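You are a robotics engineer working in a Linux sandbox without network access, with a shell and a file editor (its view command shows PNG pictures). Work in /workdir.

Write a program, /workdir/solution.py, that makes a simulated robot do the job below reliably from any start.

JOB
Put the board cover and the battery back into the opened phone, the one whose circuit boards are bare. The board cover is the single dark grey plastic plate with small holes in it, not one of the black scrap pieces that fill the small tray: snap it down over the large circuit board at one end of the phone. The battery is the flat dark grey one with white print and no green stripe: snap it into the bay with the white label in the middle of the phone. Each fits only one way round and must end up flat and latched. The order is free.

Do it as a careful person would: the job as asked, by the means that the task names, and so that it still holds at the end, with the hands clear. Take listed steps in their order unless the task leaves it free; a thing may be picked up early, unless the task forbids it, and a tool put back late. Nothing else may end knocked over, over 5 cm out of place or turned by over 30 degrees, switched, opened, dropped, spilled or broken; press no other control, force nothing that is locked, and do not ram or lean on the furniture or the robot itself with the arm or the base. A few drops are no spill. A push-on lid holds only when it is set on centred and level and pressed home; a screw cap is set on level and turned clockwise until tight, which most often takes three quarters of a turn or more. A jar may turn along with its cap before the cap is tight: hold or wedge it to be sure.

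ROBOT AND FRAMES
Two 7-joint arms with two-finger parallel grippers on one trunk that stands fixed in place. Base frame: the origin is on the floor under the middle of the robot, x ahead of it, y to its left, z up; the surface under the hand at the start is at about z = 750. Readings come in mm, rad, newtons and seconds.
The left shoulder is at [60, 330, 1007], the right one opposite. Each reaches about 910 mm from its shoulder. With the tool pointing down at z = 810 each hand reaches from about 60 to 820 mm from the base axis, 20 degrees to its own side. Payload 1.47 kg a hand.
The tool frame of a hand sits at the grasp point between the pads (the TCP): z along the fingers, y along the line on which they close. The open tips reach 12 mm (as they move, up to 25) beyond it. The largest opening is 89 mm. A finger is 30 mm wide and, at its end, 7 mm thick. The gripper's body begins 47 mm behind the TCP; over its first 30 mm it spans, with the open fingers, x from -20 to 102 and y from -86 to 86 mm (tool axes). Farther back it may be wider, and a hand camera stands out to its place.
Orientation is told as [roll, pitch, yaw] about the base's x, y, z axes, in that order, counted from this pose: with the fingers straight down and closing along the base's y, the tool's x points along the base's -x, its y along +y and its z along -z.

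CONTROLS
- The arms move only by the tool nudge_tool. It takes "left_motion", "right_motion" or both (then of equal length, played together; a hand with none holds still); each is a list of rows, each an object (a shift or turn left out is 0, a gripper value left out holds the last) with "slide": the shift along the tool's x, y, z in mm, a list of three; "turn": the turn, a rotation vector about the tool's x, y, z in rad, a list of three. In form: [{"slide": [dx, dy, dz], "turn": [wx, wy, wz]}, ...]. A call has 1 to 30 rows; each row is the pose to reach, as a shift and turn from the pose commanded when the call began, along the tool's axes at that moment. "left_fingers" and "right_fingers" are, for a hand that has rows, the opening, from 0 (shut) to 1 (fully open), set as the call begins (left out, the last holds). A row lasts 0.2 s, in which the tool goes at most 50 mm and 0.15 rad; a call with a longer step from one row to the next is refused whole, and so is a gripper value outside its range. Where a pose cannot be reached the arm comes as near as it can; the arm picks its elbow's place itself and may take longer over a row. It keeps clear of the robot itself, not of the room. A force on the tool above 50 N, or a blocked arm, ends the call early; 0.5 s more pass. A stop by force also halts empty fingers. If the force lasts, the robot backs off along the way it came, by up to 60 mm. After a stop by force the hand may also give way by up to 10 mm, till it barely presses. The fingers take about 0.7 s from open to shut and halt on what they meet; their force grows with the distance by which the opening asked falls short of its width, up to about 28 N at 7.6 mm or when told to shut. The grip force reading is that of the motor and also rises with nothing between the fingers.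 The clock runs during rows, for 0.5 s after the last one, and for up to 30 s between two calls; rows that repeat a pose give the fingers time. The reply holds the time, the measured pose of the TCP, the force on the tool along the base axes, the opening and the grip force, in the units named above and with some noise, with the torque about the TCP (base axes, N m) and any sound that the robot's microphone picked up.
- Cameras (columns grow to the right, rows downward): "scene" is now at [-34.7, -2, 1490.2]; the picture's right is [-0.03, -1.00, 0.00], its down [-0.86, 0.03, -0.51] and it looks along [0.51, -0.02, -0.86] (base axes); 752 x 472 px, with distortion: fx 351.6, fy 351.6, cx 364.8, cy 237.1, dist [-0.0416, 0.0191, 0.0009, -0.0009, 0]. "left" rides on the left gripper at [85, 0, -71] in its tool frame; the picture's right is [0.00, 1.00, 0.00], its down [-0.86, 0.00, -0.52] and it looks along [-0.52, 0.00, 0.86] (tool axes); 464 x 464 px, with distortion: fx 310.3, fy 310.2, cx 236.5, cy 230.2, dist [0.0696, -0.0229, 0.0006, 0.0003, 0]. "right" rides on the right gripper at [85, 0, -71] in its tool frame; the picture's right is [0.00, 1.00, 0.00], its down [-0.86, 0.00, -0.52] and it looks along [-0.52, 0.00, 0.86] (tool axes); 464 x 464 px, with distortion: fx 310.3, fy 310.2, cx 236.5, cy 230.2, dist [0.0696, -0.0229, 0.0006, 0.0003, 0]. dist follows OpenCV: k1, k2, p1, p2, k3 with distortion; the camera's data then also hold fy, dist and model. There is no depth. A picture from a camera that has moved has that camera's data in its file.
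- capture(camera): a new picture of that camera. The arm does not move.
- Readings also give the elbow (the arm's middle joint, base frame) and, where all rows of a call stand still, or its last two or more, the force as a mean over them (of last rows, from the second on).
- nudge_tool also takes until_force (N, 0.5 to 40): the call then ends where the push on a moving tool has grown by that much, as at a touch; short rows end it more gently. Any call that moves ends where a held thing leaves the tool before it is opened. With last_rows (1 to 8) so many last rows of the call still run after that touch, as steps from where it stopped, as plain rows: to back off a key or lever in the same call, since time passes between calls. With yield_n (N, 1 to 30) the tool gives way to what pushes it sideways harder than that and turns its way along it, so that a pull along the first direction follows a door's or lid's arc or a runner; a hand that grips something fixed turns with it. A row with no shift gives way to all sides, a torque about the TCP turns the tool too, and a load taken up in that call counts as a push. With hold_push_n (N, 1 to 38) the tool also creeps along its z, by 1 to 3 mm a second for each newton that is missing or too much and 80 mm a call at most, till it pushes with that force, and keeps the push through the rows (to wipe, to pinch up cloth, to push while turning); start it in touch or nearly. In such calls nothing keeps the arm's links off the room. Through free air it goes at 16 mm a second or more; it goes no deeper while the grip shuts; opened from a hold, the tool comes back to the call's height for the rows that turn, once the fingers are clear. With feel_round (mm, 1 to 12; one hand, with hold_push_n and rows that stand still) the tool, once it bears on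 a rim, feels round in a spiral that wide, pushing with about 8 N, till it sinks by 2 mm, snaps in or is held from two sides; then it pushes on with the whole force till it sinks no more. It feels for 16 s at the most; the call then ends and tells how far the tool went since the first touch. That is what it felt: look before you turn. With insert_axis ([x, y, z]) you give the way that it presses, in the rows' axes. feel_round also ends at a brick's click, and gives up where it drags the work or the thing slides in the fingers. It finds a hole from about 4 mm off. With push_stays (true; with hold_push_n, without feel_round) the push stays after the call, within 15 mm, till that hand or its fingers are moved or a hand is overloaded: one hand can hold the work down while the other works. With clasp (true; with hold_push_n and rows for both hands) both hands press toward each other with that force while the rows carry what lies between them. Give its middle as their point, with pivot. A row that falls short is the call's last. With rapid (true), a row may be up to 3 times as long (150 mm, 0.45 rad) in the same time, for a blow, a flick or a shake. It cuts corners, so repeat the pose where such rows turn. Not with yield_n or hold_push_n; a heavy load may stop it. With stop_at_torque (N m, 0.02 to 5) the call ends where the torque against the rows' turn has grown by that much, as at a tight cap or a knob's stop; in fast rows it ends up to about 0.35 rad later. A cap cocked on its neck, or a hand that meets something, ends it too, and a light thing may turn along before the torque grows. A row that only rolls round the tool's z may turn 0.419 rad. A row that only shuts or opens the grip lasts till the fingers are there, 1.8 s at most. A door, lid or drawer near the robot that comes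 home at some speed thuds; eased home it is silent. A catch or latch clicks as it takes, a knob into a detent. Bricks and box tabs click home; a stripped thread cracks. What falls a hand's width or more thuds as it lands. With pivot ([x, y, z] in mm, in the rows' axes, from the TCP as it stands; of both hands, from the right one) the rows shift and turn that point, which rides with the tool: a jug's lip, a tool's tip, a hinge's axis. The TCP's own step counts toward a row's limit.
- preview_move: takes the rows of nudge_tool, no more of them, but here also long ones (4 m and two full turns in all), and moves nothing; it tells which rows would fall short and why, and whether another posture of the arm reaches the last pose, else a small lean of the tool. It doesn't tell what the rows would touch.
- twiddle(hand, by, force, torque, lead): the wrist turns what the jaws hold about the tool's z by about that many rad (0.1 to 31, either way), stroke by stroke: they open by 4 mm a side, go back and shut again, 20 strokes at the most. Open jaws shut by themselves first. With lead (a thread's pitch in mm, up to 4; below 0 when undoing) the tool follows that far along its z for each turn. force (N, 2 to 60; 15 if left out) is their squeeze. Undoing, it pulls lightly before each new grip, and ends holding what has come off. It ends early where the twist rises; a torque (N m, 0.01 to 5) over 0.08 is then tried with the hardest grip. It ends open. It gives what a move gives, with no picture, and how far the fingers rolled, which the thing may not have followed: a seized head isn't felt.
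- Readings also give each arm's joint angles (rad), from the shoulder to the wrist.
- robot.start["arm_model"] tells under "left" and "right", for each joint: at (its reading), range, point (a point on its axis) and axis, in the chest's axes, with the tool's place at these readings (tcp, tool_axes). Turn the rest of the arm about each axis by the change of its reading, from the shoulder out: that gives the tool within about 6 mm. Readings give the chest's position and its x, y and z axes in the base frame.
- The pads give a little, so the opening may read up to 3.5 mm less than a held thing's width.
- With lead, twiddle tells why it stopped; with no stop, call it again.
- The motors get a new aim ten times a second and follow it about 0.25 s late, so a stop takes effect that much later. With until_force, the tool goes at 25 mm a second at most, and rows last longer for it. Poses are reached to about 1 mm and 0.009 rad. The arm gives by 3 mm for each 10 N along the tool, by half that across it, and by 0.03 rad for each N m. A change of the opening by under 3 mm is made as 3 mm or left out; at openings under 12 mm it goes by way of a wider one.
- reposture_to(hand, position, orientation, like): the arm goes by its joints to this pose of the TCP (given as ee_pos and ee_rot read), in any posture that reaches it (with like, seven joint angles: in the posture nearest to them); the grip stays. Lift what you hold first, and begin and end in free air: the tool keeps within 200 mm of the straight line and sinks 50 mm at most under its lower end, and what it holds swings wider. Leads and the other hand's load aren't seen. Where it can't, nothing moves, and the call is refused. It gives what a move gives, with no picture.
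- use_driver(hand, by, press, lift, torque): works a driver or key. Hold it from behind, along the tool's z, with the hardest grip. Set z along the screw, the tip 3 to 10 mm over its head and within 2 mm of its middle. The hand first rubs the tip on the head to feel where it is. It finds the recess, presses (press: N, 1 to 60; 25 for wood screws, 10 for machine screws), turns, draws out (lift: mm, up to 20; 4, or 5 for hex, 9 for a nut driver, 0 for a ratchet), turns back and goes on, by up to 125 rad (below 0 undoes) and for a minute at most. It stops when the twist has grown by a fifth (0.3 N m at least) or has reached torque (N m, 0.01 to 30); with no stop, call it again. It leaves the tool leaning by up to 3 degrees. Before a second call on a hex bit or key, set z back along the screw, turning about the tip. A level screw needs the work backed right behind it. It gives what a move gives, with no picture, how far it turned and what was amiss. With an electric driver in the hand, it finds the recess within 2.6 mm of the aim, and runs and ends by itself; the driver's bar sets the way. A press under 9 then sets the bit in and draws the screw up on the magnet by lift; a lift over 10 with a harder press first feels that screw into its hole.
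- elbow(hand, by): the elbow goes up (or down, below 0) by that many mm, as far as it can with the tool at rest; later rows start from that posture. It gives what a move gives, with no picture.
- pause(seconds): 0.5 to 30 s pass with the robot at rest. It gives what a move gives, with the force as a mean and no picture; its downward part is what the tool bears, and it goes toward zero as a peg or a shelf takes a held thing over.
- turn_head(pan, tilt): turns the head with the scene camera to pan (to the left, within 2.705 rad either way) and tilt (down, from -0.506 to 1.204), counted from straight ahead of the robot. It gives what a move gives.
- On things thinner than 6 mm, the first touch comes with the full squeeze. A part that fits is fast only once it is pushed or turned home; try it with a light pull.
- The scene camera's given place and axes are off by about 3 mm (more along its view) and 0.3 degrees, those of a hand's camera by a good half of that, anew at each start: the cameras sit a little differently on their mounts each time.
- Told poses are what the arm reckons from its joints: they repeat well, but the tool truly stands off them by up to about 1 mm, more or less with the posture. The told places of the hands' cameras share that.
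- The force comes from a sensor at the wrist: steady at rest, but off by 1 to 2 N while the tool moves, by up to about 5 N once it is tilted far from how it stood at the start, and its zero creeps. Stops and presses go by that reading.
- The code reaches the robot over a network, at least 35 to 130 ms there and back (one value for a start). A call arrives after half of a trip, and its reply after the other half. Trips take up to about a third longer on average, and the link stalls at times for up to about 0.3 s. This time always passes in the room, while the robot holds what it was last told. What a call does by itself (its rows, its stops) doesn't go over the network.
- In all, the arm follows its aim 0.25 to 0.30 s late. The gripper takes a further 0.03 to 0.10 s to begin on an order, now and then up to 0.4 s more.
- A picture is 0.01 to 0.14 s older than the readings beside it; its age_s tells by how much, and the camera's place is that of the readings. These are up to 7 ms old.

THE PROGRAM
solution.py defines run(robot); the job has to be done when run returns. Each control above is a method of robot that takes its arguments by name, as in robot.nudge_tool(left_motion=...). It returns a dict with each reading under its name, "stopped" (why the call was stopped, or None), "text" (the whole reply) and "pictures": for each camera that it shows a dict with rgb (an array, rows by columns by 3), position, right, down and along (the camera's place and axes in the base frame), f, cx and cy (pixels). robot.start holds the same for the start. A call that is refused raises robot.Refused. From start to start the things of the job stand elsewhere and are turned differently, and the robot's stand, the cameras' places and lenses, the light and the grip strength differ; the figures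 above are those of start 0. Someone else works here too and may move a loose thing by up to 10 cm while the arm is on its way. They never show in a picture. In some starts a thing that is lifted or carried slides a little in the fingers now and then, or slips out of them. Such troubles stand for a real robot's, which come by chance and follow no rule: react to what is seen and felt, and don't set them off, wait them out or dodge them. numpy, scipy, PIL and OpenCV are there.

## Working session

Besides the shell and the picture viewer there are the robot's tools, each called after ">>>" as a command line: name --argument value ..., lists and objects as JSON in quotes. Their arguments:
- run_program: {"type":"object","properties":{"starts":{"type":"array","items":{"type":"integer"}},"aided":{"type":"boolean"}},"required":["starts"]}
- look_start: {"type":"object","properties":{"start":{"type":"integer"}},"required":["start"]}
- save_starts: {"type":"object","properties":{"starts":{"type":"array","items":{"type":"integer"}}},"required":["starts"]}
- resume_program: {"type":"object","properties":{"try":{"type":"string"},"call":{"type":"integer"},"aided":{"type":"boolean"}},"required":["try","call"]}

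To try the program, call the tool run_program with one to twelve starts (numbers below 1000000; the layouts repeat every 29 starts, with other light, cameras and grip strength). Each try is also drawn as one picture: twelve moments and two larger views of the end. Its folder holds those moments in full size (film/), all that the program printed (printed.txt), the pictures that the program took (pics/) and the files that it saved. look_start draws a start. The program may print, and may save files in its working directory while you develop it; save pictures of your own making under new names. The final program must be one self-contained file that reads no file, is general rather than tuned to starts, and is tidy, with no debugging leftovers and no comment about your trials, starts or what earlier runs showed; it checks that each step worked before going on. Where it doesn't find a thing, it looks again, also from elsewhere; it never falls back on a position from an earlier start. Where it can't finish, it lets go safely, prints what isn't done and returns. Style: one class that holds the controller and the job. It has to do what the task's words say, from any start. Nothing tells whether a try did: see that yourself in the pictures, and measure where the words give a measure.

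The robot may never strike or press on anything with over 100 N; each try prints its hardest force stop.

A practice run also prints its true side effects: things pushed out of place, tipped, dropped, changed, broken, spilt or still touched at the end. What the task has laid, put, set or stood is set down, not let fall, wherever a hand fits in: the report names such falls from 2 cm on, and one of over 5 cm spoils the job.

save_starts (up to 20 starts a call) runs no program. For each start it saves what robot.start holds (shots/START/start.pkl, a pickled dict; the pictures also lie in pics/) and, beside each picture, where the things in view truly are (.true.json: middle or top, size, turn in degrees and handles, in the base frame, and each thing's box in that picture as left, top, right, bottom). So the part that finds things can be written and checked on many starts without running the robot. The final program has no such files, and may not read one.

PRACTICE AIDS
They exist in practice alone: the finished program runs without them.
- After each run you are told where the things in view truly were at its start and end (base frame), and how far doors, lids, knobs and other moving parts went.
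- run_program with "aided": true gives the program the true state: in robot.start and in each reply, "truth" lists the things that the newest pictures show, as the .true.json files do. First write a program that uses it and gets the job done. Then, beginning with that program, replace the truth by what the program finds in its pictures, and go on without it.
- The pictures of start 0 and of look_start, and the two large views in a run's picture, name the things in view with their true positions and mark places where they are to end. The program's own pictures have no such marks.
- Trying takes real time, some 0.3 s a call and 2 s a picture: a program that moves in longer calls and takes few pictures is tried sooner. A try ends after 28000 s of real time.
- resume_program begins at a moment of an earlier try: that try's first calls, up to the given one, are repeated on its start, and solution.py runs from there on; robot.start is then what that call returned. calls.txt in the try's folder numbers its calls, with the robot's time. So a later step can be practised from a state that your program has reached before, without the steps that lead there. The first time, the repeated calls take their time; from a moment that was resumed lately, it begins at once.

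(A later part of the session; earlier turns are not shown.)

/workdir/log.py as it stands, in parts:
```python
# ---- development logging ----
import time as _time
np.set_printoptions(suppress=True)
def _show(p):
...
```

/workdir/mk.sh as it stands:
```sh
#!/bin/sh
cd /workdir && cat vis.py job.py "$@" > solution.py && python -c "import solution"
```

>>> run_program --starts '[0]'

```text
start 0: the program ran to its end; ended at 130 s after 116 calls; force stops 0; side effects: none; picture: runs/015_start0/film.png
truly, at the start (base frame, mm): opened phone middle [595.0, 83.0, 753.0], turned 116.0 degrees; old phone battery middle [490.0, -100.0, 753.0], turned 90.0 degrees; black board cover middle [490.0, 100.0, 752.0], turned 90.0 degrees; metal spudger middle [631.0, -180.0, 754.0], turned -158.0 degrees; blue double brush middle [638.0, -153.0, 759.0], turned -63.0 degrees; curved tweezers middle [621.0, -230.0, 758.0], turned 138.0 degrees; curved tweezers leg middle [630.0, -229.0, 756.0], turned to -0.0 degrees (shut 0.0, open 6.0); speaker module middle [750.0, 330.0, 752.0], turned -90.0 degrees; precision screwdriver middle [694.0, -93.0, 757.0], turned -144.0 degrees; charger switch middle [625.0, -399.0, 770.0], slid to 0.0 (shut 0.0, open 14.0); white back cover middle [718.0, 96.0, 754.0], turned 136.0 degrees; flat wooden brush middle [761.0, -166.0, 754.0], turned -7.0 degrees; bottle cap middle [839.0, -75.0, 901.0], turned -90.0 degrees; black desk bin middle [783.0, 502.0, 810.0], turned -90.0 degrees; screwdriver swivel middle [750.0, -52.0, 758.0], turned to 0.0 degrees (shut 0.0, open 360.0)
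truly, at the end (base frame, mm): opened phone middle [598.0, 82.0, 753.0], turned 116.0 degrees; new phone battery middle [500.0, -550.0, 753.0], turned -78.0 degrees; charger switch middle [625.0, -399.0, 770.0], slid to 0.0 (shut 0.0, open 14.0); steel parts dish middle [510.0, -670.0, 771.0], turned -90.0 degrees; battery charger middle [664.0, -434.0, 758.0], turned -90.0 degrees; curved tweezers middle [621.0, -230.0, 758.0], turned 138.0 degrees; curved tweezers leg middle [630.0, -229.0, 756.0], turned to -0.0 degrees (shut 0.0, open 6.0); metal spudger middle [631.0, -180.0, 754.0], turned -158.0 degrees; blue double brush middle [638.0, -153.0, 759.0], turned -63.0 degrees
truly, parts that move: curved tweezers leg turns from 0 (shut) to 6 (open) degrees: -0 at the start, -0 to -0 on the way, -0 at the end; charger switch slides from 0 (shut) to 14 (open) mm: 0 at the start, 0 to 0 on the way, 0 at the end; screwdriver swivel turns from 0 (shut) to 360 (open) degrees: 0 at the start, 0 to 0 on the way, 0 at the end; phone power key slides from 0 (shut) to 1 (open) mm: -0 at the start, -0 to -0 on the way, -0 at the end; long volume key slides from 0 (shut) to 1 (open) mm: -0 at the start, -0 to -0 on the way, -0 at the end; straight tweezers leg turns from 0 (shut) to 8 (open) degrees: -0 at the start, -0 to -0 on the way, -0 at the end; broad tweezers leg turns from 0 (shut) to 4 (open) degrees: -0 at the start, -0 to -0 on the way, -0 at the end
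6 o 0.96 m 0.75
  sight battery [True, True] offset [-0.98, 0.29, 14.36] [-0.14, 0.04, 0.16] held [0.06, -0.96, -22.3] [0.06, -0.04, -179.87]
    mv l [591.8, 94.8, 784.1] [0.0, -0.004, -1.115] Fz -0.5 w 63.5  
    mv l [590.4, 95.0, 782.8] [0.0, -0.004, -1.115] Fz -0.4 w 63.5  
    mv l [590.6, 94.0, 783.0] [0.0, -0.004, -1.115] Fz -0.3 w 63.5  
    picture [552.7, 170.8, 851.2]
      fit battery [589.73, 93.86, 760.78] [0.1, 0.17, 116.25] seen 140 o 0.00 m 0.99
      fit phone [596.38, 81.1, 749.7] [0.32, 0.15, 116.08] seen 318 o 0.90 m 0.73
  sight battery [True, True] offset [0.86, 0.43, 7.91] [-0.22, 0.02, 0.17] held [-0.35, -0.84, -22.22] [0.1, -0.06, -179.87]
    mv l [590.6, 93.7, 776.6] [0.0, -0.004, -1.115] Fz 0.9 w 63.5 touch 5 
    picture [552.7, 170.4, 844.5]
      fit battery [589.67, 93.46, 754.08] [0.12, 0.16, 116.24] seen 140 o 0.00 m 0.99
      fit phone [595.34, 81.6, 749.7] [0.24, 0.21, 116.31] seen 326 o 0.89 m 0.74
  sight battery [True, True] offset [-0.37, -0.16, 1.22] [-0.12, -0.05, -0.07] held [-0.28, -0.94, -22.52] [0.12, -0.07, -179.87]
[110] release
    mv l [590.4, 93.7, 776.4] [0.0, -0.004, -1.115] Fz 0.3 w 73.7  
[112] latch battery
[112] inspect battery
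    mv l [590.6, 93.9, 799.5] [0.0, -0.004, -1.115] Fz -0.1 w 73.7  
    picture [552.6, 170.8, 867.7]
      fit battery [589.6, 93.47, 754.08] [0.27, 0.07, 116.16] seen 140 o 0.00 m 0.99
      fit phone [595.32, 81.6, 749.79] [0.18, 0.17, 116.29] seen 326 o 0.93 m 0.77
  sight battery [True, True] offset [-0.33, -0.12, 1.13] [0.09, -0.1, -0.13] held 
[114] press battery 16
    mv l [590.6, 94.0, 799.4] [0.0, -0.004, -1.115] Fz 0.0 w 0.0  
    mv l [589.5, 93.6, 787.6] [0.0, -0.004, -1.115] Fz 0.0 w 0.0  
    mv l [589.8, 94.1, 783.3] [0.003, -0.005, -1.115] Fz 0.5 w 0.0 touch 16 snap
    mv l [589.0, 94.2, 794.6] [0.002, -0.005, -1.115] Fz -0.1 w 0.0  
[122] inspect battery
    mv l [589.2, 93.7, 800.2] [0.002, -0.003, -1.115] Fz 0.0 w 88.7  
    picture [551.1, 170.6, 867.9]
      fit battery [590.98, 93.55, 752.75] [0.33, -0.06, 115.88] seen 140 o 0.00 m 0.99
      fit phone [596.9, 81.33, 749.66] [0.25, 0.14, 115.83] seen 326 o 0.92 m 0.78
  sight battery [True, True] offset [0.07, 0.03, -0.07] [0.07, -0.2, 0.05] held 
The battery is latched in the phone.
[124] park
    mv l [589.7, 94.1, 815.0] [0.002, -0.003, -1.115] Fz 0.0 w 88.7  
    mv l [589.6, 93.8, 914.9] [0.002, -0.003, -1.115] Fz 0.1 w 88.7  
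    mv l [350.2, 400.3, 1001.1] [0.007, 0.0, 0.3] Fz -0.1 w 88.7
```

View /workdir/runs/015_start0/film.png

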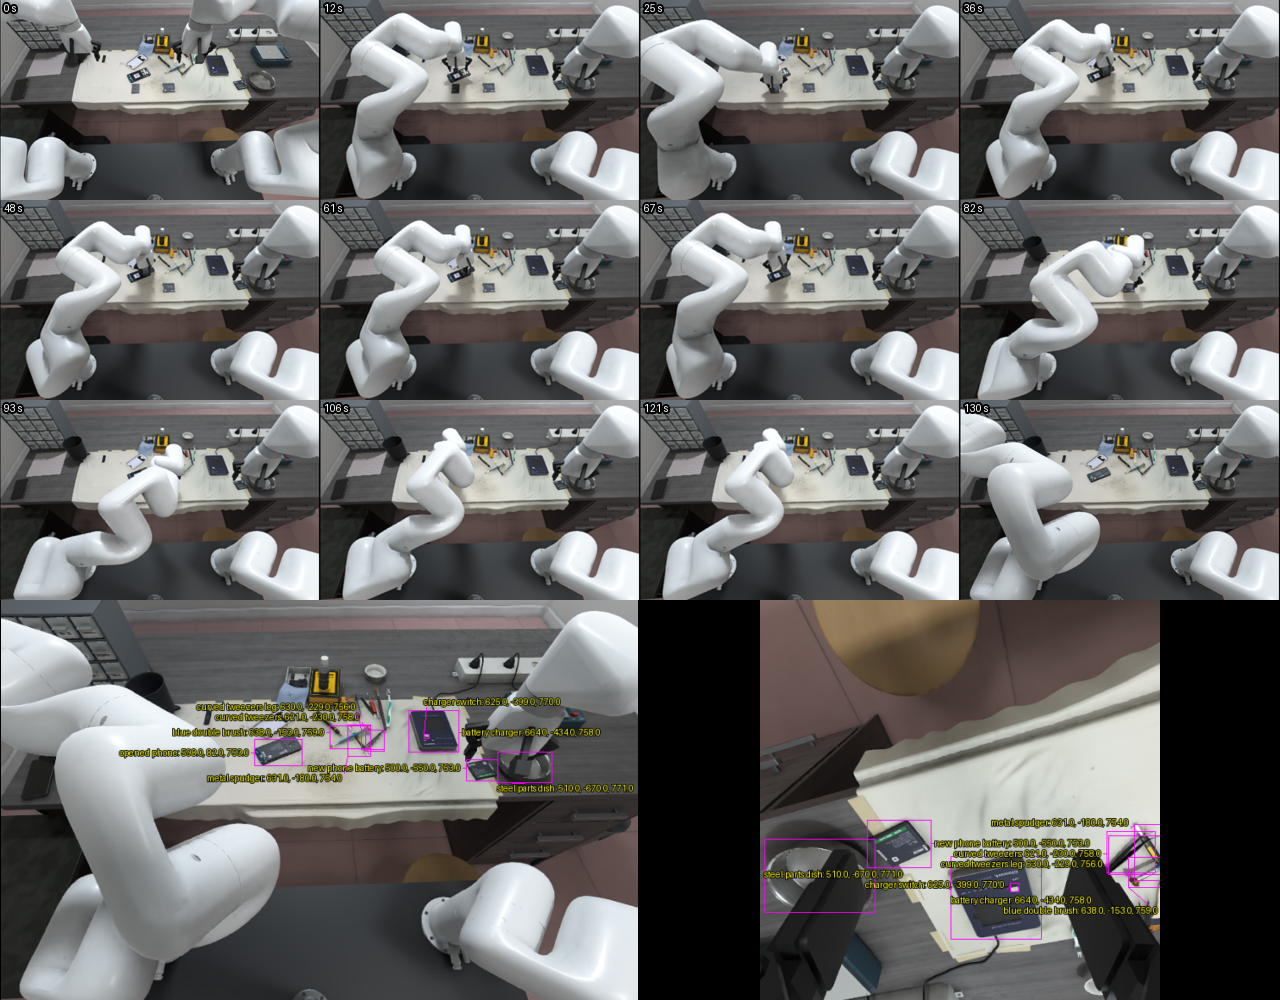

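```bash
cd /workdir && grep -v '^    mv\|^    picture' runs/015_start0/printed.txt | cut -c1-150 | head -90
```

```text
[0] park
[4] find phone
      fit phone [594.2, 80.04, 753.81] [0.16, 0.22, 116.01] seen 288 o 0.92 m 0.96
      fit phone [582.99, 105.6, 751.91] [0.02, -0.41, -64.13] seen 288 o 0.40 m 0.53
      fit phone [576.14, 88.84, 752.02] [1.24, 4.35, 26.94] seen 288 o 0.21 m 0.35
[6] confirm phone
      fit phone [594.11, 81.11, 753.96] [0.12, 0.22, 116.07] seen 288 o 0.92 m 0.97
      fit phone [582.85, 106.45, 752.45] [0.4, -0.35, -64.05] seen 288 o 0.38 m 0.40
      fit phone [578.0, 87.04, 751.53] [-1.5, 2.41, 24.9] seen 288 o 0.16 m 0.38
[12] find board cover
      fit d cover [488.6, 96.78, 750.63] [0.26, 0.79, 89.71] seen 216 o 0.97 m 0.72
      fit d cover [488.43, 96.61, 751.12] [0.3, -0.99, -90.42] seen 216 o 0.69 m 0.13
      fit d cover [496.96, -106.18, 748.36] [3.16, 0.26, -0.56] seen 216 o 0.46 m 0.26
[17] confirm board cover
      fit d cover [489.13, 97.79, 749.99] [0.06, 0.04, 89.89] seen 216 o 0.95 m 0.87
      fit d cover [489.14, 97.77, 749.98] [-0.03, 0.0, -90.14] seen 216 o 0.65 m 0.12
      fit d cover [490.89, 97.49, 750.03] [-0.01, -0.01, 68.3] seen 216 o 0.12 m 0.52
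  plan ('left', 3) room [np.float64(2.2), np.float64(29.8)] cam {'left': np.float64(3.959316305823222)}
[21] pick board cover 3
      fit d cover [489.32, 98.27, 749.84] [0.16, 0.13, 89.86] seen 216 o 0.94 m 0.80
[34] set_in board cover
[34] line_up board cover
      fit d cover [615.57, 38.4, 768.29] [-0.41, 0.39, 116.06] seen 216 o 0.00 m 0.93
      fit phone [594.67, 80.93, 749.83] [-0.02, 0.18, 116.06] seen 103 o 1.00 m 0.97
  sight d cover [True, True] offset [-0.69, -0.1, 13.26] [-0.39, 0.21, 0.0] held [0.16, -0.65, -23.91] [-0.29, 0.39, 89.94]
      fit d cover [614.28, 39.28, 760.97] [-0.21, 0.31, 116.02] seen 216 o 0.00 m 0.93
      fit phone [594.51, 81.22, 749.7] [0.04, 0.19, 116.01] seen 67 o 0.00 m 1.00
  sight d cover [True, True] offset [0.34, 0.63, 6.06] [-0.25, 0.12, 0.01] held [-0.21, -0.06, -23.83] [-0.1, 0.31, 89.89]
      fit d cover [615.74, 39.21, 760.91] [-0.44, 0.34, 116.06] seen 216 o 0.00 m 0.90
      fit phone [594.61, 80.96, 749.79] [-0.04, 0.29, 116.06] seen 70 o 0.00 m 0.97
  sight d cover [True, True] offset [-0.1, -0.64, 5.84] [-0.4, 0.05, -0.0] held [0.26, -0.37, -24.29] [-0.32, 0.34, 89.93]
      fit d cover [616.26, 39.09, 756.18] [-0.39, 0.42, 116.08] seen 216 o 0.00 m 0.90
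      fit phone [595.21, 81.24, 749.78] [0.01, 0.25, 116.21] seen 65 o 1.00 m 1.00
  sight d cover [True, True] offset [-0.4, -0.27, 1.14] [-0.39, 0.17, -0.13] held [0.36, -0.22, -24.12] [-0.27, 0.42, 89.95]
[48] release
[50] latch board cover
[50] inspect board cover
      fit d cover [615.95, 38.6, 756.42] [-0.08, 0.43, 116.42] seen 216 o 0.00 m 0.95
      fit phone [595.14, 80.9, 749.75] [0.0, 0.35, 116.09] seen 90 o 1.00 m 0.99
  sight d cover [True, True] offset [-0.43, -0.09, 1.33] [-0.08, 0.08, 0.33] held 
[52] press board cover 16
[62] inspect board cover
      fit d cover [617.92, 38.18, 754.9] [-0.29, 0.45, 116.25] seen 216 o 0.00 m 0.93
      fit phone [597.19, 80.11, 749.68] [0.05, 0.36, 116.15] seen 100 o 1.00 m 0.98
  sight d cover [True, True] offset [-0.06, -0.13, -0.13] [-0.34, 0.09, 0.1] held 
The board cover is latched in the phone.
[64] find phone
[64] confirm phone
      fit phone [597.11, 79.78, 749.91] [0.09, 0.21, 116.19] seen 414 o 0.99 m 0.90
      fit phone [585.1, 104.91, 749.63] [-0.19, -0.0, -63.84] seen 411 o 0.44 m 0.35
      fit phone [597.82, 78.6, 749.8] [-0.02, -0.04, -61.08] seen 414 o 0.35 m 0.16
[67] find battery
      fit battery [488.93, -102.68, 750.61] [0.67, -0.12, 89.69] seen 140 o 0.65 m 0.99
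      fit battery [486.46, -100.09, 758.67] [1.66, 3.55, -89.35] seen 140 o 0.99 m 0.14
      fit battery [488.61, -92.22, 754.27] [0.89, 1.71, -179.73] seen 140 o 0.40 m 0.31
[72] confirm battery
      fit battery [489.38, -101.77, 749.81] [-0.06, 0.19, 89.91] seen 140 o 0.90 m 0.99
      fit battery [489.34, -101.78, 749.79] [0.06, -0.19, -90.06] seen 140 o 0.90 m 0.10
      fit battery [487.46, -103.05, 750.01] [-0.01, -0.04, 173.25] seen 140 o 0.11 m 0.19
  plan ('left', 2) room [np.float64(110.9), np.float64(107.2)] cam {'left': np.float64(3.959316305823222)}
[76] pick battery 2
      fit battery [488.61, -100.83, 749.75] [0.13, 0.15, 89.84] seen 140 o 0.98 m 0.85
[97] set_in battery
[97] line_up battery
      fit battery [590.61, 92.04, 767.3] [0.06, 0.19, 116.25] seen 140 o 0.00 m 0.99
      fit phone [596.34, 80.86, 749.77] [0.2, 0.15, 116.08] seen 216 o 0.96 m 0.75
  sight battery [True, True] offset [-0.98, 0.29, 14.36] [-0.14, 0.04, 0.16] held [0.06, -0.96, -22.3] [0.06, -0.04, -179.87]
      fit battery [589.73, 93.86, 760.78] [0.1, 0.17, 116.25] seen 140 o 0.00 m 0.99
      fit phone [596.38, 81.1, 749.7] [0.32, 0.15, 116.08] seen 318 o 0.90 m 0.73
  sight battery [True, True] offset [0.86, 0.43, 7.91] [-0.22, 0.02, 0.17] held [-0.35, -0.84, -22.22] [0.1, -0.06, -179.87]
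      fit battery [589.67, 93.46, 754.08] [0.12, 0.16, 116.24] seen 140 o 0.00 m 0.99
      fit phone [595.34, 81.6, 749.7] [0.24, 0.21, 116.31] seen 326 o 0.89 m 0.74
  sight battery [True, True] offset [-0.37, -0.16, 1.22] [-0.12, -0.05, -0.07] held [-0.28, -0.94, -22.52] [0.12, -0.07, -179.87]
[110] release
[112] latch battery
[112] inspect battery
      fit battery [589.6, 93.47, 754.08] [0.27, 0.07, 116.16] seen 140 o 0.00 m 0.99
      fit phone [595.32, 81.6, 749.79] [0.18, 0.17, 116.29] seen 326 o 0.93 m 0.77
  sight battery [True, True] offset [-0.33, -0.12, 1.13] [0.09, -0.1, -0.13] held 
[114] press battery 16
[122] inspect battery
      fit battery [590.98, 93.55, 752.75] [0.33, -0.06, 115.88] seen 140 o 0.00 m 0.99
      fit phone [596.9, 81.33, 749.66] [0.25, 0.14, 115.83] seen 326 o 0.92 m 0.78
  sight battery [True, True] offset [0.07, 0.03, -0.07] [0.07, -0.2, 0.05] held 
The battery is latched in the phone.
[124] park
```

```bash
cd /workdir && python - <<'EOF'
s=open('log.py').read()
s=s.replace("import time as _time\n","""import builtins as _b
def print(*a):
    with open('log.txt', 'a') as f: _b.print(*a, file=f)
    if str(a[0]).startswith(('Setback', 'Not done', 'The ')): _b.print(*a)
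""")
open('log.py','w').write(s)
EOF
./mk.sh log.py; rm -f log.txt
```

```text
(no output)
```

>>> run_program --starts '[1,4,6,8,11,12]'

```text
start 1: the program ran to its end; ended at 207 s after 167 calls; force stops 0; side effects: none; picture: runs/016_start1/film.png
truly, at the start (base frame, mm): opened phone middle [670.0, -10.0, 753.0], turned -78.0 degrees; old phone battery middle [540.0, -150.0, 753.0], turned 90.0 degrees; metal spudger middle [681.0, -230.0, 754.0], turned -158.0 degrees; curved tweezers middle [671.0, -280.0, 758.0], turned 138.0 degrees; curved tweezers leg middle [680.0, -279.0, 756.0], turned to -0.0 degrees (shut 0.0, open 6.0); blue double brush middle [688.0, -203.0, 759.0], turned -63.0 degrees; black board cover middle [540.0, 50.0, 752.0], turned 90.0 degrees; precision screwdriver middle [744.0, -143.0, 757.0], turned -144.0 degrees; charger switch middle [675.0, -449.0, 770.0], slid to 0.0 (shut 0.0, open 14.0); long volume key middle [624.0, 29.0, 754.0], slid to -0.0 (shut 0.0, open 1.0); flat wooden brush middle [811.0, -216.0, 754.0], turned -7.0 degrees; screwdriver swivel middle [800.0, -102.0, 758.0], turned to 0.0 degrees (shut 0.0, open 360.0); battery charger middle [714.0, -484.0, 758.0], turned -90.0 degrees; big yellow screwdriver middle [870.0, -197.0, 758.0], turned -6.0 degrees; small speckled brush middle [836.0, -311.0, 753.0], turned 2.0 degrees; bottle cap middle [889.0, -125.0, 901.0], turned -90.0 degrees
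truly, at the end (base frame, mm): opened phone middle [676.0, -10.0, 753.0], turned -78.0 degrees; new phone battery middle [550.0, -600.0, 753.0], turned -78.0 degrees; charger switch middle [675.0, -449.0, 770.0], slid to 0.0 (shut 0.0, open 14.0); curved tweezers middle [671.0, -280.0, 758.0], turned 138.0 degrees; curved tweezers leg middle [680.0, -279.0, 756.0], turned to -0.0 degrees (shut 0.0, open 6.0); metal spudger middle [681.0, -230.0, 754.0], turned -158.0 degrees; battery charger middle [714.0, -484.0, 758.0], turned -90.0 degrees; steel parts dish middle [560.0, -720.0, 771.0], turned -90.0 degrees
truly, parts that move: curved tweezers leg turns from 0 (shut) to 6 (open) degrees: -0 at the start, -0 to -0 on the way, -0 at the end; charger switch slides from 0 (shut) to 14 (open) mm: 0 at the start, 0 to 0 on the way, 0 at the end; long volume key slides from 0 (shut) to 1 (open) mm: -0 at the start, -0 to -0 on the way, -0 at the end; screwdriver swivel turns from 0 (shut) to 360 (open) degrees: 0 at the start, 0 to 0 on the way, 0 at the end; phone power key slides from 0 (shut) to 1 (open) mm: -0 at the start, -0 to -0 on the way, -0 at the end; broad tweezers leg turns from 0 (shut) to 4 (open) degrees: -0 at the start, -0 to -0 on the way, -0 at the end
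The board cover is latched in the phone.
The battery is latched in the phone.

start 4: the program ran to its end; ended at 323 s after 370 calls; force stops 0; side effects: none; picture: runs/016_start4/film.png
truly, at the start (base frame, mm): opened phone middle [507.0, -65.0, 753.0], turned -177.0 degrees; speaker module middle [750.0, 280.0, 752.0], turned -90.0 degrees; black board cover middle [490.0, 50.0, 752.0], turned 90.0 degrees; white back cover middle [718.0, 46.0, 754.0], turned 136.0 degrees; old phone battery middle [490.0, -150.0, 753.0], turned 90.0 degrees; black desk bin middle [783.0, 452.0, 810.0], turned -90.0 degrees; blue wiping cloth middle [826.0, -16.0, 770.0], its own corners [[803.0, 50.0, 751.0], [766.0, -47.0, 751.0], [855.0, -83.0, 782.0], [889.0, 13.0, 782.0]], 94% lying open; metal spudger middle [631.0, -230.0, 754.0], turned -158.0 degrees; blue double brush middle [638.0, -203.0, 759.0], turned -63.0 degrees; curved tweezers middle [621.0, -280.0, 758.0], turned 138.0 degrees; curved tweezers leg middle [630.0, -279.0, 756.0], turned to -0.0 degrees (shut 0.0, open 6.0); screwdriver swivel middle [750.0, -102.0, 758.0], turned to 0.0 degrees (shut 0.0, open 360.0); precision screwdriver middle [694.0, -143.0, 757.0], turned -144.0 degrees; bottle cap middle [839.0, -125.0, 901.0], turned -90.0 degrees; scrap speaker frame middle [887.0, -32.0, 766.0], turned -76.0 degrees; scrap board cover middle [885.0, -35.0, 762.0], turned 16.0 degrees
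truly, at the end (base frame, mm): opened phone middle [507.0, -65.0, 753.0], turned -177.0 degrees; new phone battery middle [500.0, -600.0, 753.0], turned -78.0 degrees; charger switch middle [625.0, -449.0, 770.0], slid to 0.0 (shut 0.0, open 14.0); old phone battery middle [490.0, -150.0, 753.0], turned 90.0 degrees; curved tweezers middle [621.0, -280.0, 758.0], turned 138.0 degrees; curved tweezers leg middle [630.0, -279.0, 756.0], turned to -0.0 degrees (shut 0.0, open 6.0); battery charger middle [664.0, -484.0, 758.0], turned -90.0 degrees; metal spudger middle [631.0, -230.0, 754.0], turned -158.0 degrees; blue double brush middle [638.0, -203.0, 759.0], turned -63.0 degrees; steel parts dish middle [510.0, -720.0, 771.0], turned -90.0 degrees
truly, parts that move: curved tweezers leg turns from 0 (shut) to 6 (open) degrees: -0 at the start, -0 to -0 on the way, -0 at the end; screwdriver swivel turns from 0 (shut) to 360 (open) degrees: 0 at the start, 0 to 0 on the way, 0 at the end; charger switch slides from 0 (shut) to 14 (open) mm: 0 at the start, 0 to 0 on the way, 0 at the end; long volume key slides from 0 (shut) to 1 (open) mm: -0 at the start, -0 to -0 on the way, -0 at the end; straight tweezers leg turns from 0 (shut) to 8 (open) degrees: -0 at the start, -0 to -0 on the way, -0 at the end; phone power key slides from 0 (shut) to 1 (open) mm: -0 at the start, -0 to -0 on the way, -0 at the end; broad tweezers leg turns from 0 (shut) to 4 (open) degrees: -0 at the start, -0 to -0 on the way, -0 at the end
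Setback: the board cover slipped out of the fingers
Setback: the board cover slipped out of the fingers
Setback: the left hand cannot reach [ 620.   50. 1020.]
Setback: the left hand cannot reach [ 520.    0. 1020.]
Setback: the left hand cannot reach [ 520.    0. 1020.]
Setback: the left hand cannot reach [ 520.    0. 1020.]
Setback: the left hand cannot reach [ 520.    0. 1020.]
Setback: the left hand cannot reach [ 520.    0. 1020.]
Not done: the board cover is not latched in the phone.
Setback: the left hand cannot reach [ 520.    0. 1020.]
Setback: the left hand cannot reach [ 520.    0. 1020.]
Setback: the left hand cannot reach [ 520.    0. 1020.]
Setback: the left hand cannot reach [ 520.    0. 1020.]
Setback: the left hand cannot reach [ 520.    0. 1020.]
Setback: the left hand cannot reach [ 520.    0. 1020.]
Setback: the left hand cannot reach [ 520.    0. 1020.]
Setback: the left hand cannot reach [ 520.    0. 1020.]
Not done: the battery is not latched in the phone.

start 6: the program ran to its end; ended at 327 s after 307 calls; force stops 0; side effects: none; picture: runs/016_start6/film.png
truly, at the start (base frame, mm): opened phone middle [656.0, 54.0, 753.0], turned 0.0 degrees; curved tweezers middle [721.0, -180.0, 758.0], turned 138.0 degrees; curved tweezers leg middle [731.0, -179.0, 756.0], turned to -0.0 degrees (shut 0.0, open 6.0); charger switch middle [725.0, -349.0, 770.0], slid to 0.0 (shut 0.0, open 14.0); metal spudger middle [731.0, -130.0, 754.0], turned -158.0 degrees; blue double brush middle [738.0, -103.0, 759.0], turned -63.0 degrees; old phone battery middle [590.0, -50.0, 753.0], turned 90.0 degrees; battery charger middle [764.0, -384.0, 758.0], turned -90.0 degrees; black board cover middle [590.0, 150.0, 752.0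], turned 90.0 degrees; green toothbrush middle [873.0, -254.0, 758.0], turned -13.0 degrees; new phone battery middle [600.0, -500.0, 753.0], turned -78.0 degrees; small speckled brush middle [886.0, -211.0, 753.0], turned 2.0 degrees; long maroon brush middle [881.0, -226.0, 755.0], turned 0.0 degrees; red screwdriver middle [906.0, -195.0, 757.0], turned 8.0 degrees; precision screwdriver middle [794.0, -43.0, 757.0], turned -144.0 degrees; broad tweezers leg middle [887.0, -182.0, 756.0], turned to -0.0 degrees (shut 0.0, open 4.0)
truly, at the end (base frame, mm): opened phone middle [654.0, 53.0, 753.0], turned 1.0 degrees; new phone battery middle [600.0, -500.0, 753.0], turned -78.0 degrees; steel parts dish middle [610.0, -620.0, 771.0], turned -90.0 degrees; charger switch middle [725.0, -349.0, 770.0], slid to 0.0 (shut 0.0, open 14.0)
truly, parts that move: curved tweezers leg turns from 0 (shut) to 6 (open) degrees: -0 at the start, -0 to -0 on the way, -0 at the end; charger switch slides from 0 (shut) to 14 (open) mm: 0 at the start, 0 to 0 on the way, 0 at the end; broad tweezers leg turns from 0 (shut) to 4 (open) degrees: -0 at the start, -0 to -0 on the way, -0 at the end; screwdriver swivel turns from 0 (shut) to 360 (open) degrees: 0 at the start, 0 to 0 on the way, 0 at the end; long volume key slides from 0 (shut) to 1 (open) mm: -0 at the start, -0 to -0 on the way, -0 at the end; phone power key slides from 0 (shut) to 1 (open) mm: -0 at the start, -0 to -0 on the way, -0 at the end; straight tweezers leg turns from 0 (shut) to 8 (open) degrees: -0 at the start, -0 to -0 on the way, -0 at the end
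The board cover is latched in the phone.
Setback: the battery slipped out of the fingers
Setback: the battery slipped out of the fingers
Setback: the battery has shifted in the fingers
Setback: the battery slipped out of the fingers
Setback: the battery did not go into its guide
Setback: the battery slipped out of the fingers
Setback: the battery is nowhere to be seen
Setback: the battery is nowhere to be seen
Not done: the battery is not latched in the phone.

start 8: the program ran to its end; ended at 227 s after 221 calls; force stops 0; side effects: none; picture: runs/016_start8/film.png
truly, at the start (base frame, mm): opened phone middle [659.0, 33.0, 753.0], turned 177.0 degrees; black board cover middle [590.0, 100.0, 752.0], turned 90.0 degrees; old phone battery middle [590.0, -100.0, 753.0], turned 90.0 degrees; metal spudger middle [731.0, -180.0, 754.0], turned -158.0 degrees; curved tweezers middle [721.0, -230.0, 758.0], turned 138.0 degrees; curved tweezers leg middle [730.0, -229.0, 756.0], turned to -0.0 degrees (shut 0.0, open 6.0); blue double brush middle [738.0, -153.0, 759.0], turned -63.0 degrees
truly, at the end (base frame, mm): opened phone middle [660.0, 32.0, 753.0], turned 177.0 degrees; new phone battery middle [600.0, -550.0, 753.0], turned -78.0 degrees; charger switch middle [725.0, -399.0, 770.0], slid to 0.0 (shut 0.0, open 14.0); steel parts dish middle [610.0, -670.0, 771.0], turned -90.0 degrees
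truly, parts that move: curved tweezers leg turns from 0 (shut) to 6 (open) degrees: -0 at the start, -0 to -0 on the way, -0 at the end; screwdriver swivel turns from 0 (shut) to 360 (open) degrees: 0 at the start, 0 to 0 on the way, 0 at the end; phone power key slides from 0 (shut) to 1 (open) mm: -0 at the start, -0 to -0 on the way, -0 at the end; long volume key slides from 0 (shut) to 1 (open) mm: -0 at the start, -0 to -0 on the way, -0 at the end; straight tweezers leg turns from 0 (shut) to 8 (open) degrees: -0 at the start, -0 to -0 on the way, -0 at the end; broad tweezers leg turns from 0 (shut) to 4 (open) degrees: -0 at the start, -0 to -0 on the way, -0 at the end; charger switch slides from 0 (shut) to 14 (open) mm: 0 at the start, 0 to 0 on the way, 0 at the end
Setback: the board cover is no longer under the hand
Setback: the fingers did not get hold of the board cover
Setback: the board cover is no longer under the hand
The board cover is latched in the phone.
Setback: the phone is no longer under the hand
The battery is latched in the phone.

start 11: the program ran to its end; ended at 127 s after 111 calls; force stops 0; side effects: none; picture: runs/016_start11/film.png
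truly, at the start (base frame, mm): opened phone middle [562.0, 65.0, 753.0], turned -14.0 degrees; old phone battery middle [490.0, -50.0, 753.0], turned 90.0 degrees; black board cover middle [490.0, 150.0, 752.0], turned 90.0 degrees; metal spudger middle [631.0, -130.0, 754.0], turned -158.0 degrees; curved tweezers middle [622.0, -180.0, 758.0], turned 138.0 degrees; long volume key middle [507.0, 41.0, 754.0], slid to -0.0 (shut 0.0, open 1.0); curved tweezers leg middle [631.0, -179.0, 756.0], turned to -0.0 degrees (shut 0.0, open 6.0); blue double brush middle [638.0, -102.0, 759.0], turned -63.0 degrees; charger switch middle [625.0, -349.0, 770.0], slid to 0.0 (shut 0.0, open 14.0); precision screwdriver middle [694.0, -43.0, 757.0], turned -144.0 degrees; white back cover middle [718.0, 146.0, 754.0], turned 136.0 degrees; flat wooden brush middle [762.0, -116.0, 754.0], turned -7.0 degrees; bottle cap middle [839.0, -25.0, 901.0], turned -90.0 degrees; battery charger middle [664.0, -384.0, 758.0], turned -90.0 degrees; screwdriver swivel middle [750.0, -2.0, 758.0], turned to 0.0 degrees (shut 0.0, open 360.0); big yellow screwdriver middle [820.0, -96.0, 758.0], turned -5.0 degrees
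truly, at the end (base frame, mm): opened phone middle [565.0, 63.0, 753.0], turned -14.0 degrees; new phone battery middle [500.0, -500.0, 753.0], turned -78.0 degrees; steel parts dish middle [510.0, -620.0, 771.0], turned -90.0 degrees; charger switch middle [625.0, -349.0, 770.0], slid to 0.0 (shut 0.0, open 14.0); battery charger middle [664.0, -384.0, 758.0], turned -90.0 degrees; curved tweezers middle [622.0, -180.0, 758.0], turned 138.0 degrees; curved tweezers leg middle [631.0, -179.0, 756.0], turned to -0.0 degrees (shut 0.0, open 6.0); black board cover middle [520.0, 75.0, 757.0], turned -14.0 degrees
truly, parts that move: long volume key slides from 0 (shut) to 1 (open) mm: -0 at the start, -0 to -0 on the way, -0 at the end; curved tweezers leg turns from 0 (shut) to 6 (open) degrees: -0 at the start, -0 to -0 on the way, -0 at the end; charger switch slides from 0 (shut) to 14 (open) mm: 0 at the start, 0 to 0 on the way, 0 at the end; screwdriver swivel turns from 0 (shut) to 360 (open) degrees: 0 at the start, 0 to 0 on the way, 0 at the end; phone power key slides from 0 (shut) to 1 (open) mm: -0 at the start, -0 to -0 on the way, -0 at the end; straight tweezers leg turns from 0 (shut) to 8 (open) degrees: -0 at the start, -0 to -0 on the way, -0 at the end
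The board cover is latched in the phone.
The battery is latched in the phone.

start 12: the program ran to its end; ended at 221 s after 179 calls; force stops 0; side effects: none; picture: runs/016_start12/film.png
truly, at the start (base frame, mm): opened phone middle [662.0, -8.0, 753.0], turned -133.0 degrees; curved tweezers middle [671.0, -280.0, 758.0], turned 138.0 degrees; curved tweezers leg middle [680.0, -279.0, 756.0], turned to -0.0 degrees (shut 0.0, open 6.0); metal spudger middle [681.0, -230.0, 754.0], turned -158.0 degrees; blue double brush middle [688.0, -203.0, 759.0], turned -63.0 degrees; old phone battery middle [540.0, -150.0, 753.0], turned 90.0 degrees; charger switch middle [675.0, -449.0, 770.0], slid to 0.0 (shut 0.0, open 14.0); black board cover middle [540.0, 50.0, 752.0], turned 90.0 degrees; precision screwdriver middle [744.0, -143.0, 757.0], turned -144.0 degrees; battery charger middle [714.0, -484.0, 758.0], turned -90.0 degrees; flat wooden brush middle [811.0, -216.0, 754.0], turned -7.0 degrees; green toothbrush middle [823.0, -354.0, 758.0], turned -13.0 degrees; small speckled brush middle [836.0, -311.0, 753.0], turned 2.0 degrees; red screwdriver middle [856.0, -295.0, 757.0], turned 8.0 degrees; long maroon brush middle [830.0, -326.0, 755.0], turned 0.0 degrees; broad tweezers leg middle [837.0, -282.0, 756.0], turned to -0.0 degrees (shut 0.0, open 4.0)
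truly, at the end (base frame, mm): opened phone middle [663.0, -9.0, 753.0], turned -133.0 degrees; new phone battery middle [550.0, -600.0, 753.0], turned -78.0 degrees; charger switch middle [675.0, -449.0, 770.0], slid to 0.0 (shut 0.0, open 14.0); curved tweezers middle [671.0, -280.0, 758.0], turned 138.0 degrees; curved tweezers leg middle [680.0, -279.0, 756.0], turned to -0.0 degrees (shut 0.0, open 6.0); metal spudger middle [681.0, -230.0, 754.0], turned -158.0 degrees; battery charger middle [714.0, -484.0, 758.0], turned -90.0 degrees; steel parts dish middle [560.0, -720.0, 771.0], turned -90.0 degrees
truly, parts that move: curved tweezers leg turns from 0 (shut) to 6 (open) degrees: -0 at the start, -0 to -0 on the way, -0 at the end; charger switch slides from 0 (shut) to 14 (open) mm: 0 at the start, 0 to 0 on the way, 0 at the end; broad tweezers leg turns from 0 (shut) to 4 (open) degrees: -0 at the start, -0 to -0 on the way, -0 at the end; long volume key slides from 0 (shut) to 1 (open) mm: -0 at the start, -0 to -0 on the way, -0 at the end; screwdriver swivel turns from 0 (shut) to 360 (open) degrees: 0 at the start, 0 to 0 on the way, 0 at the end; phone power key slides from 0 (shut) to 1 (open) mm: -0 at the start, -0 to -0 on the way, -0 at the end; straight tweezers leg turns from 0 (shut) to 8 (open) degrees: -0 at the start, -0 to -0 on the way, -0 at the end
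The board cover is latched in the phone.
Setback: the phone is no longer under the hand
Setback: the phone is no longer under the hand
The battery is latched in the phone.
```

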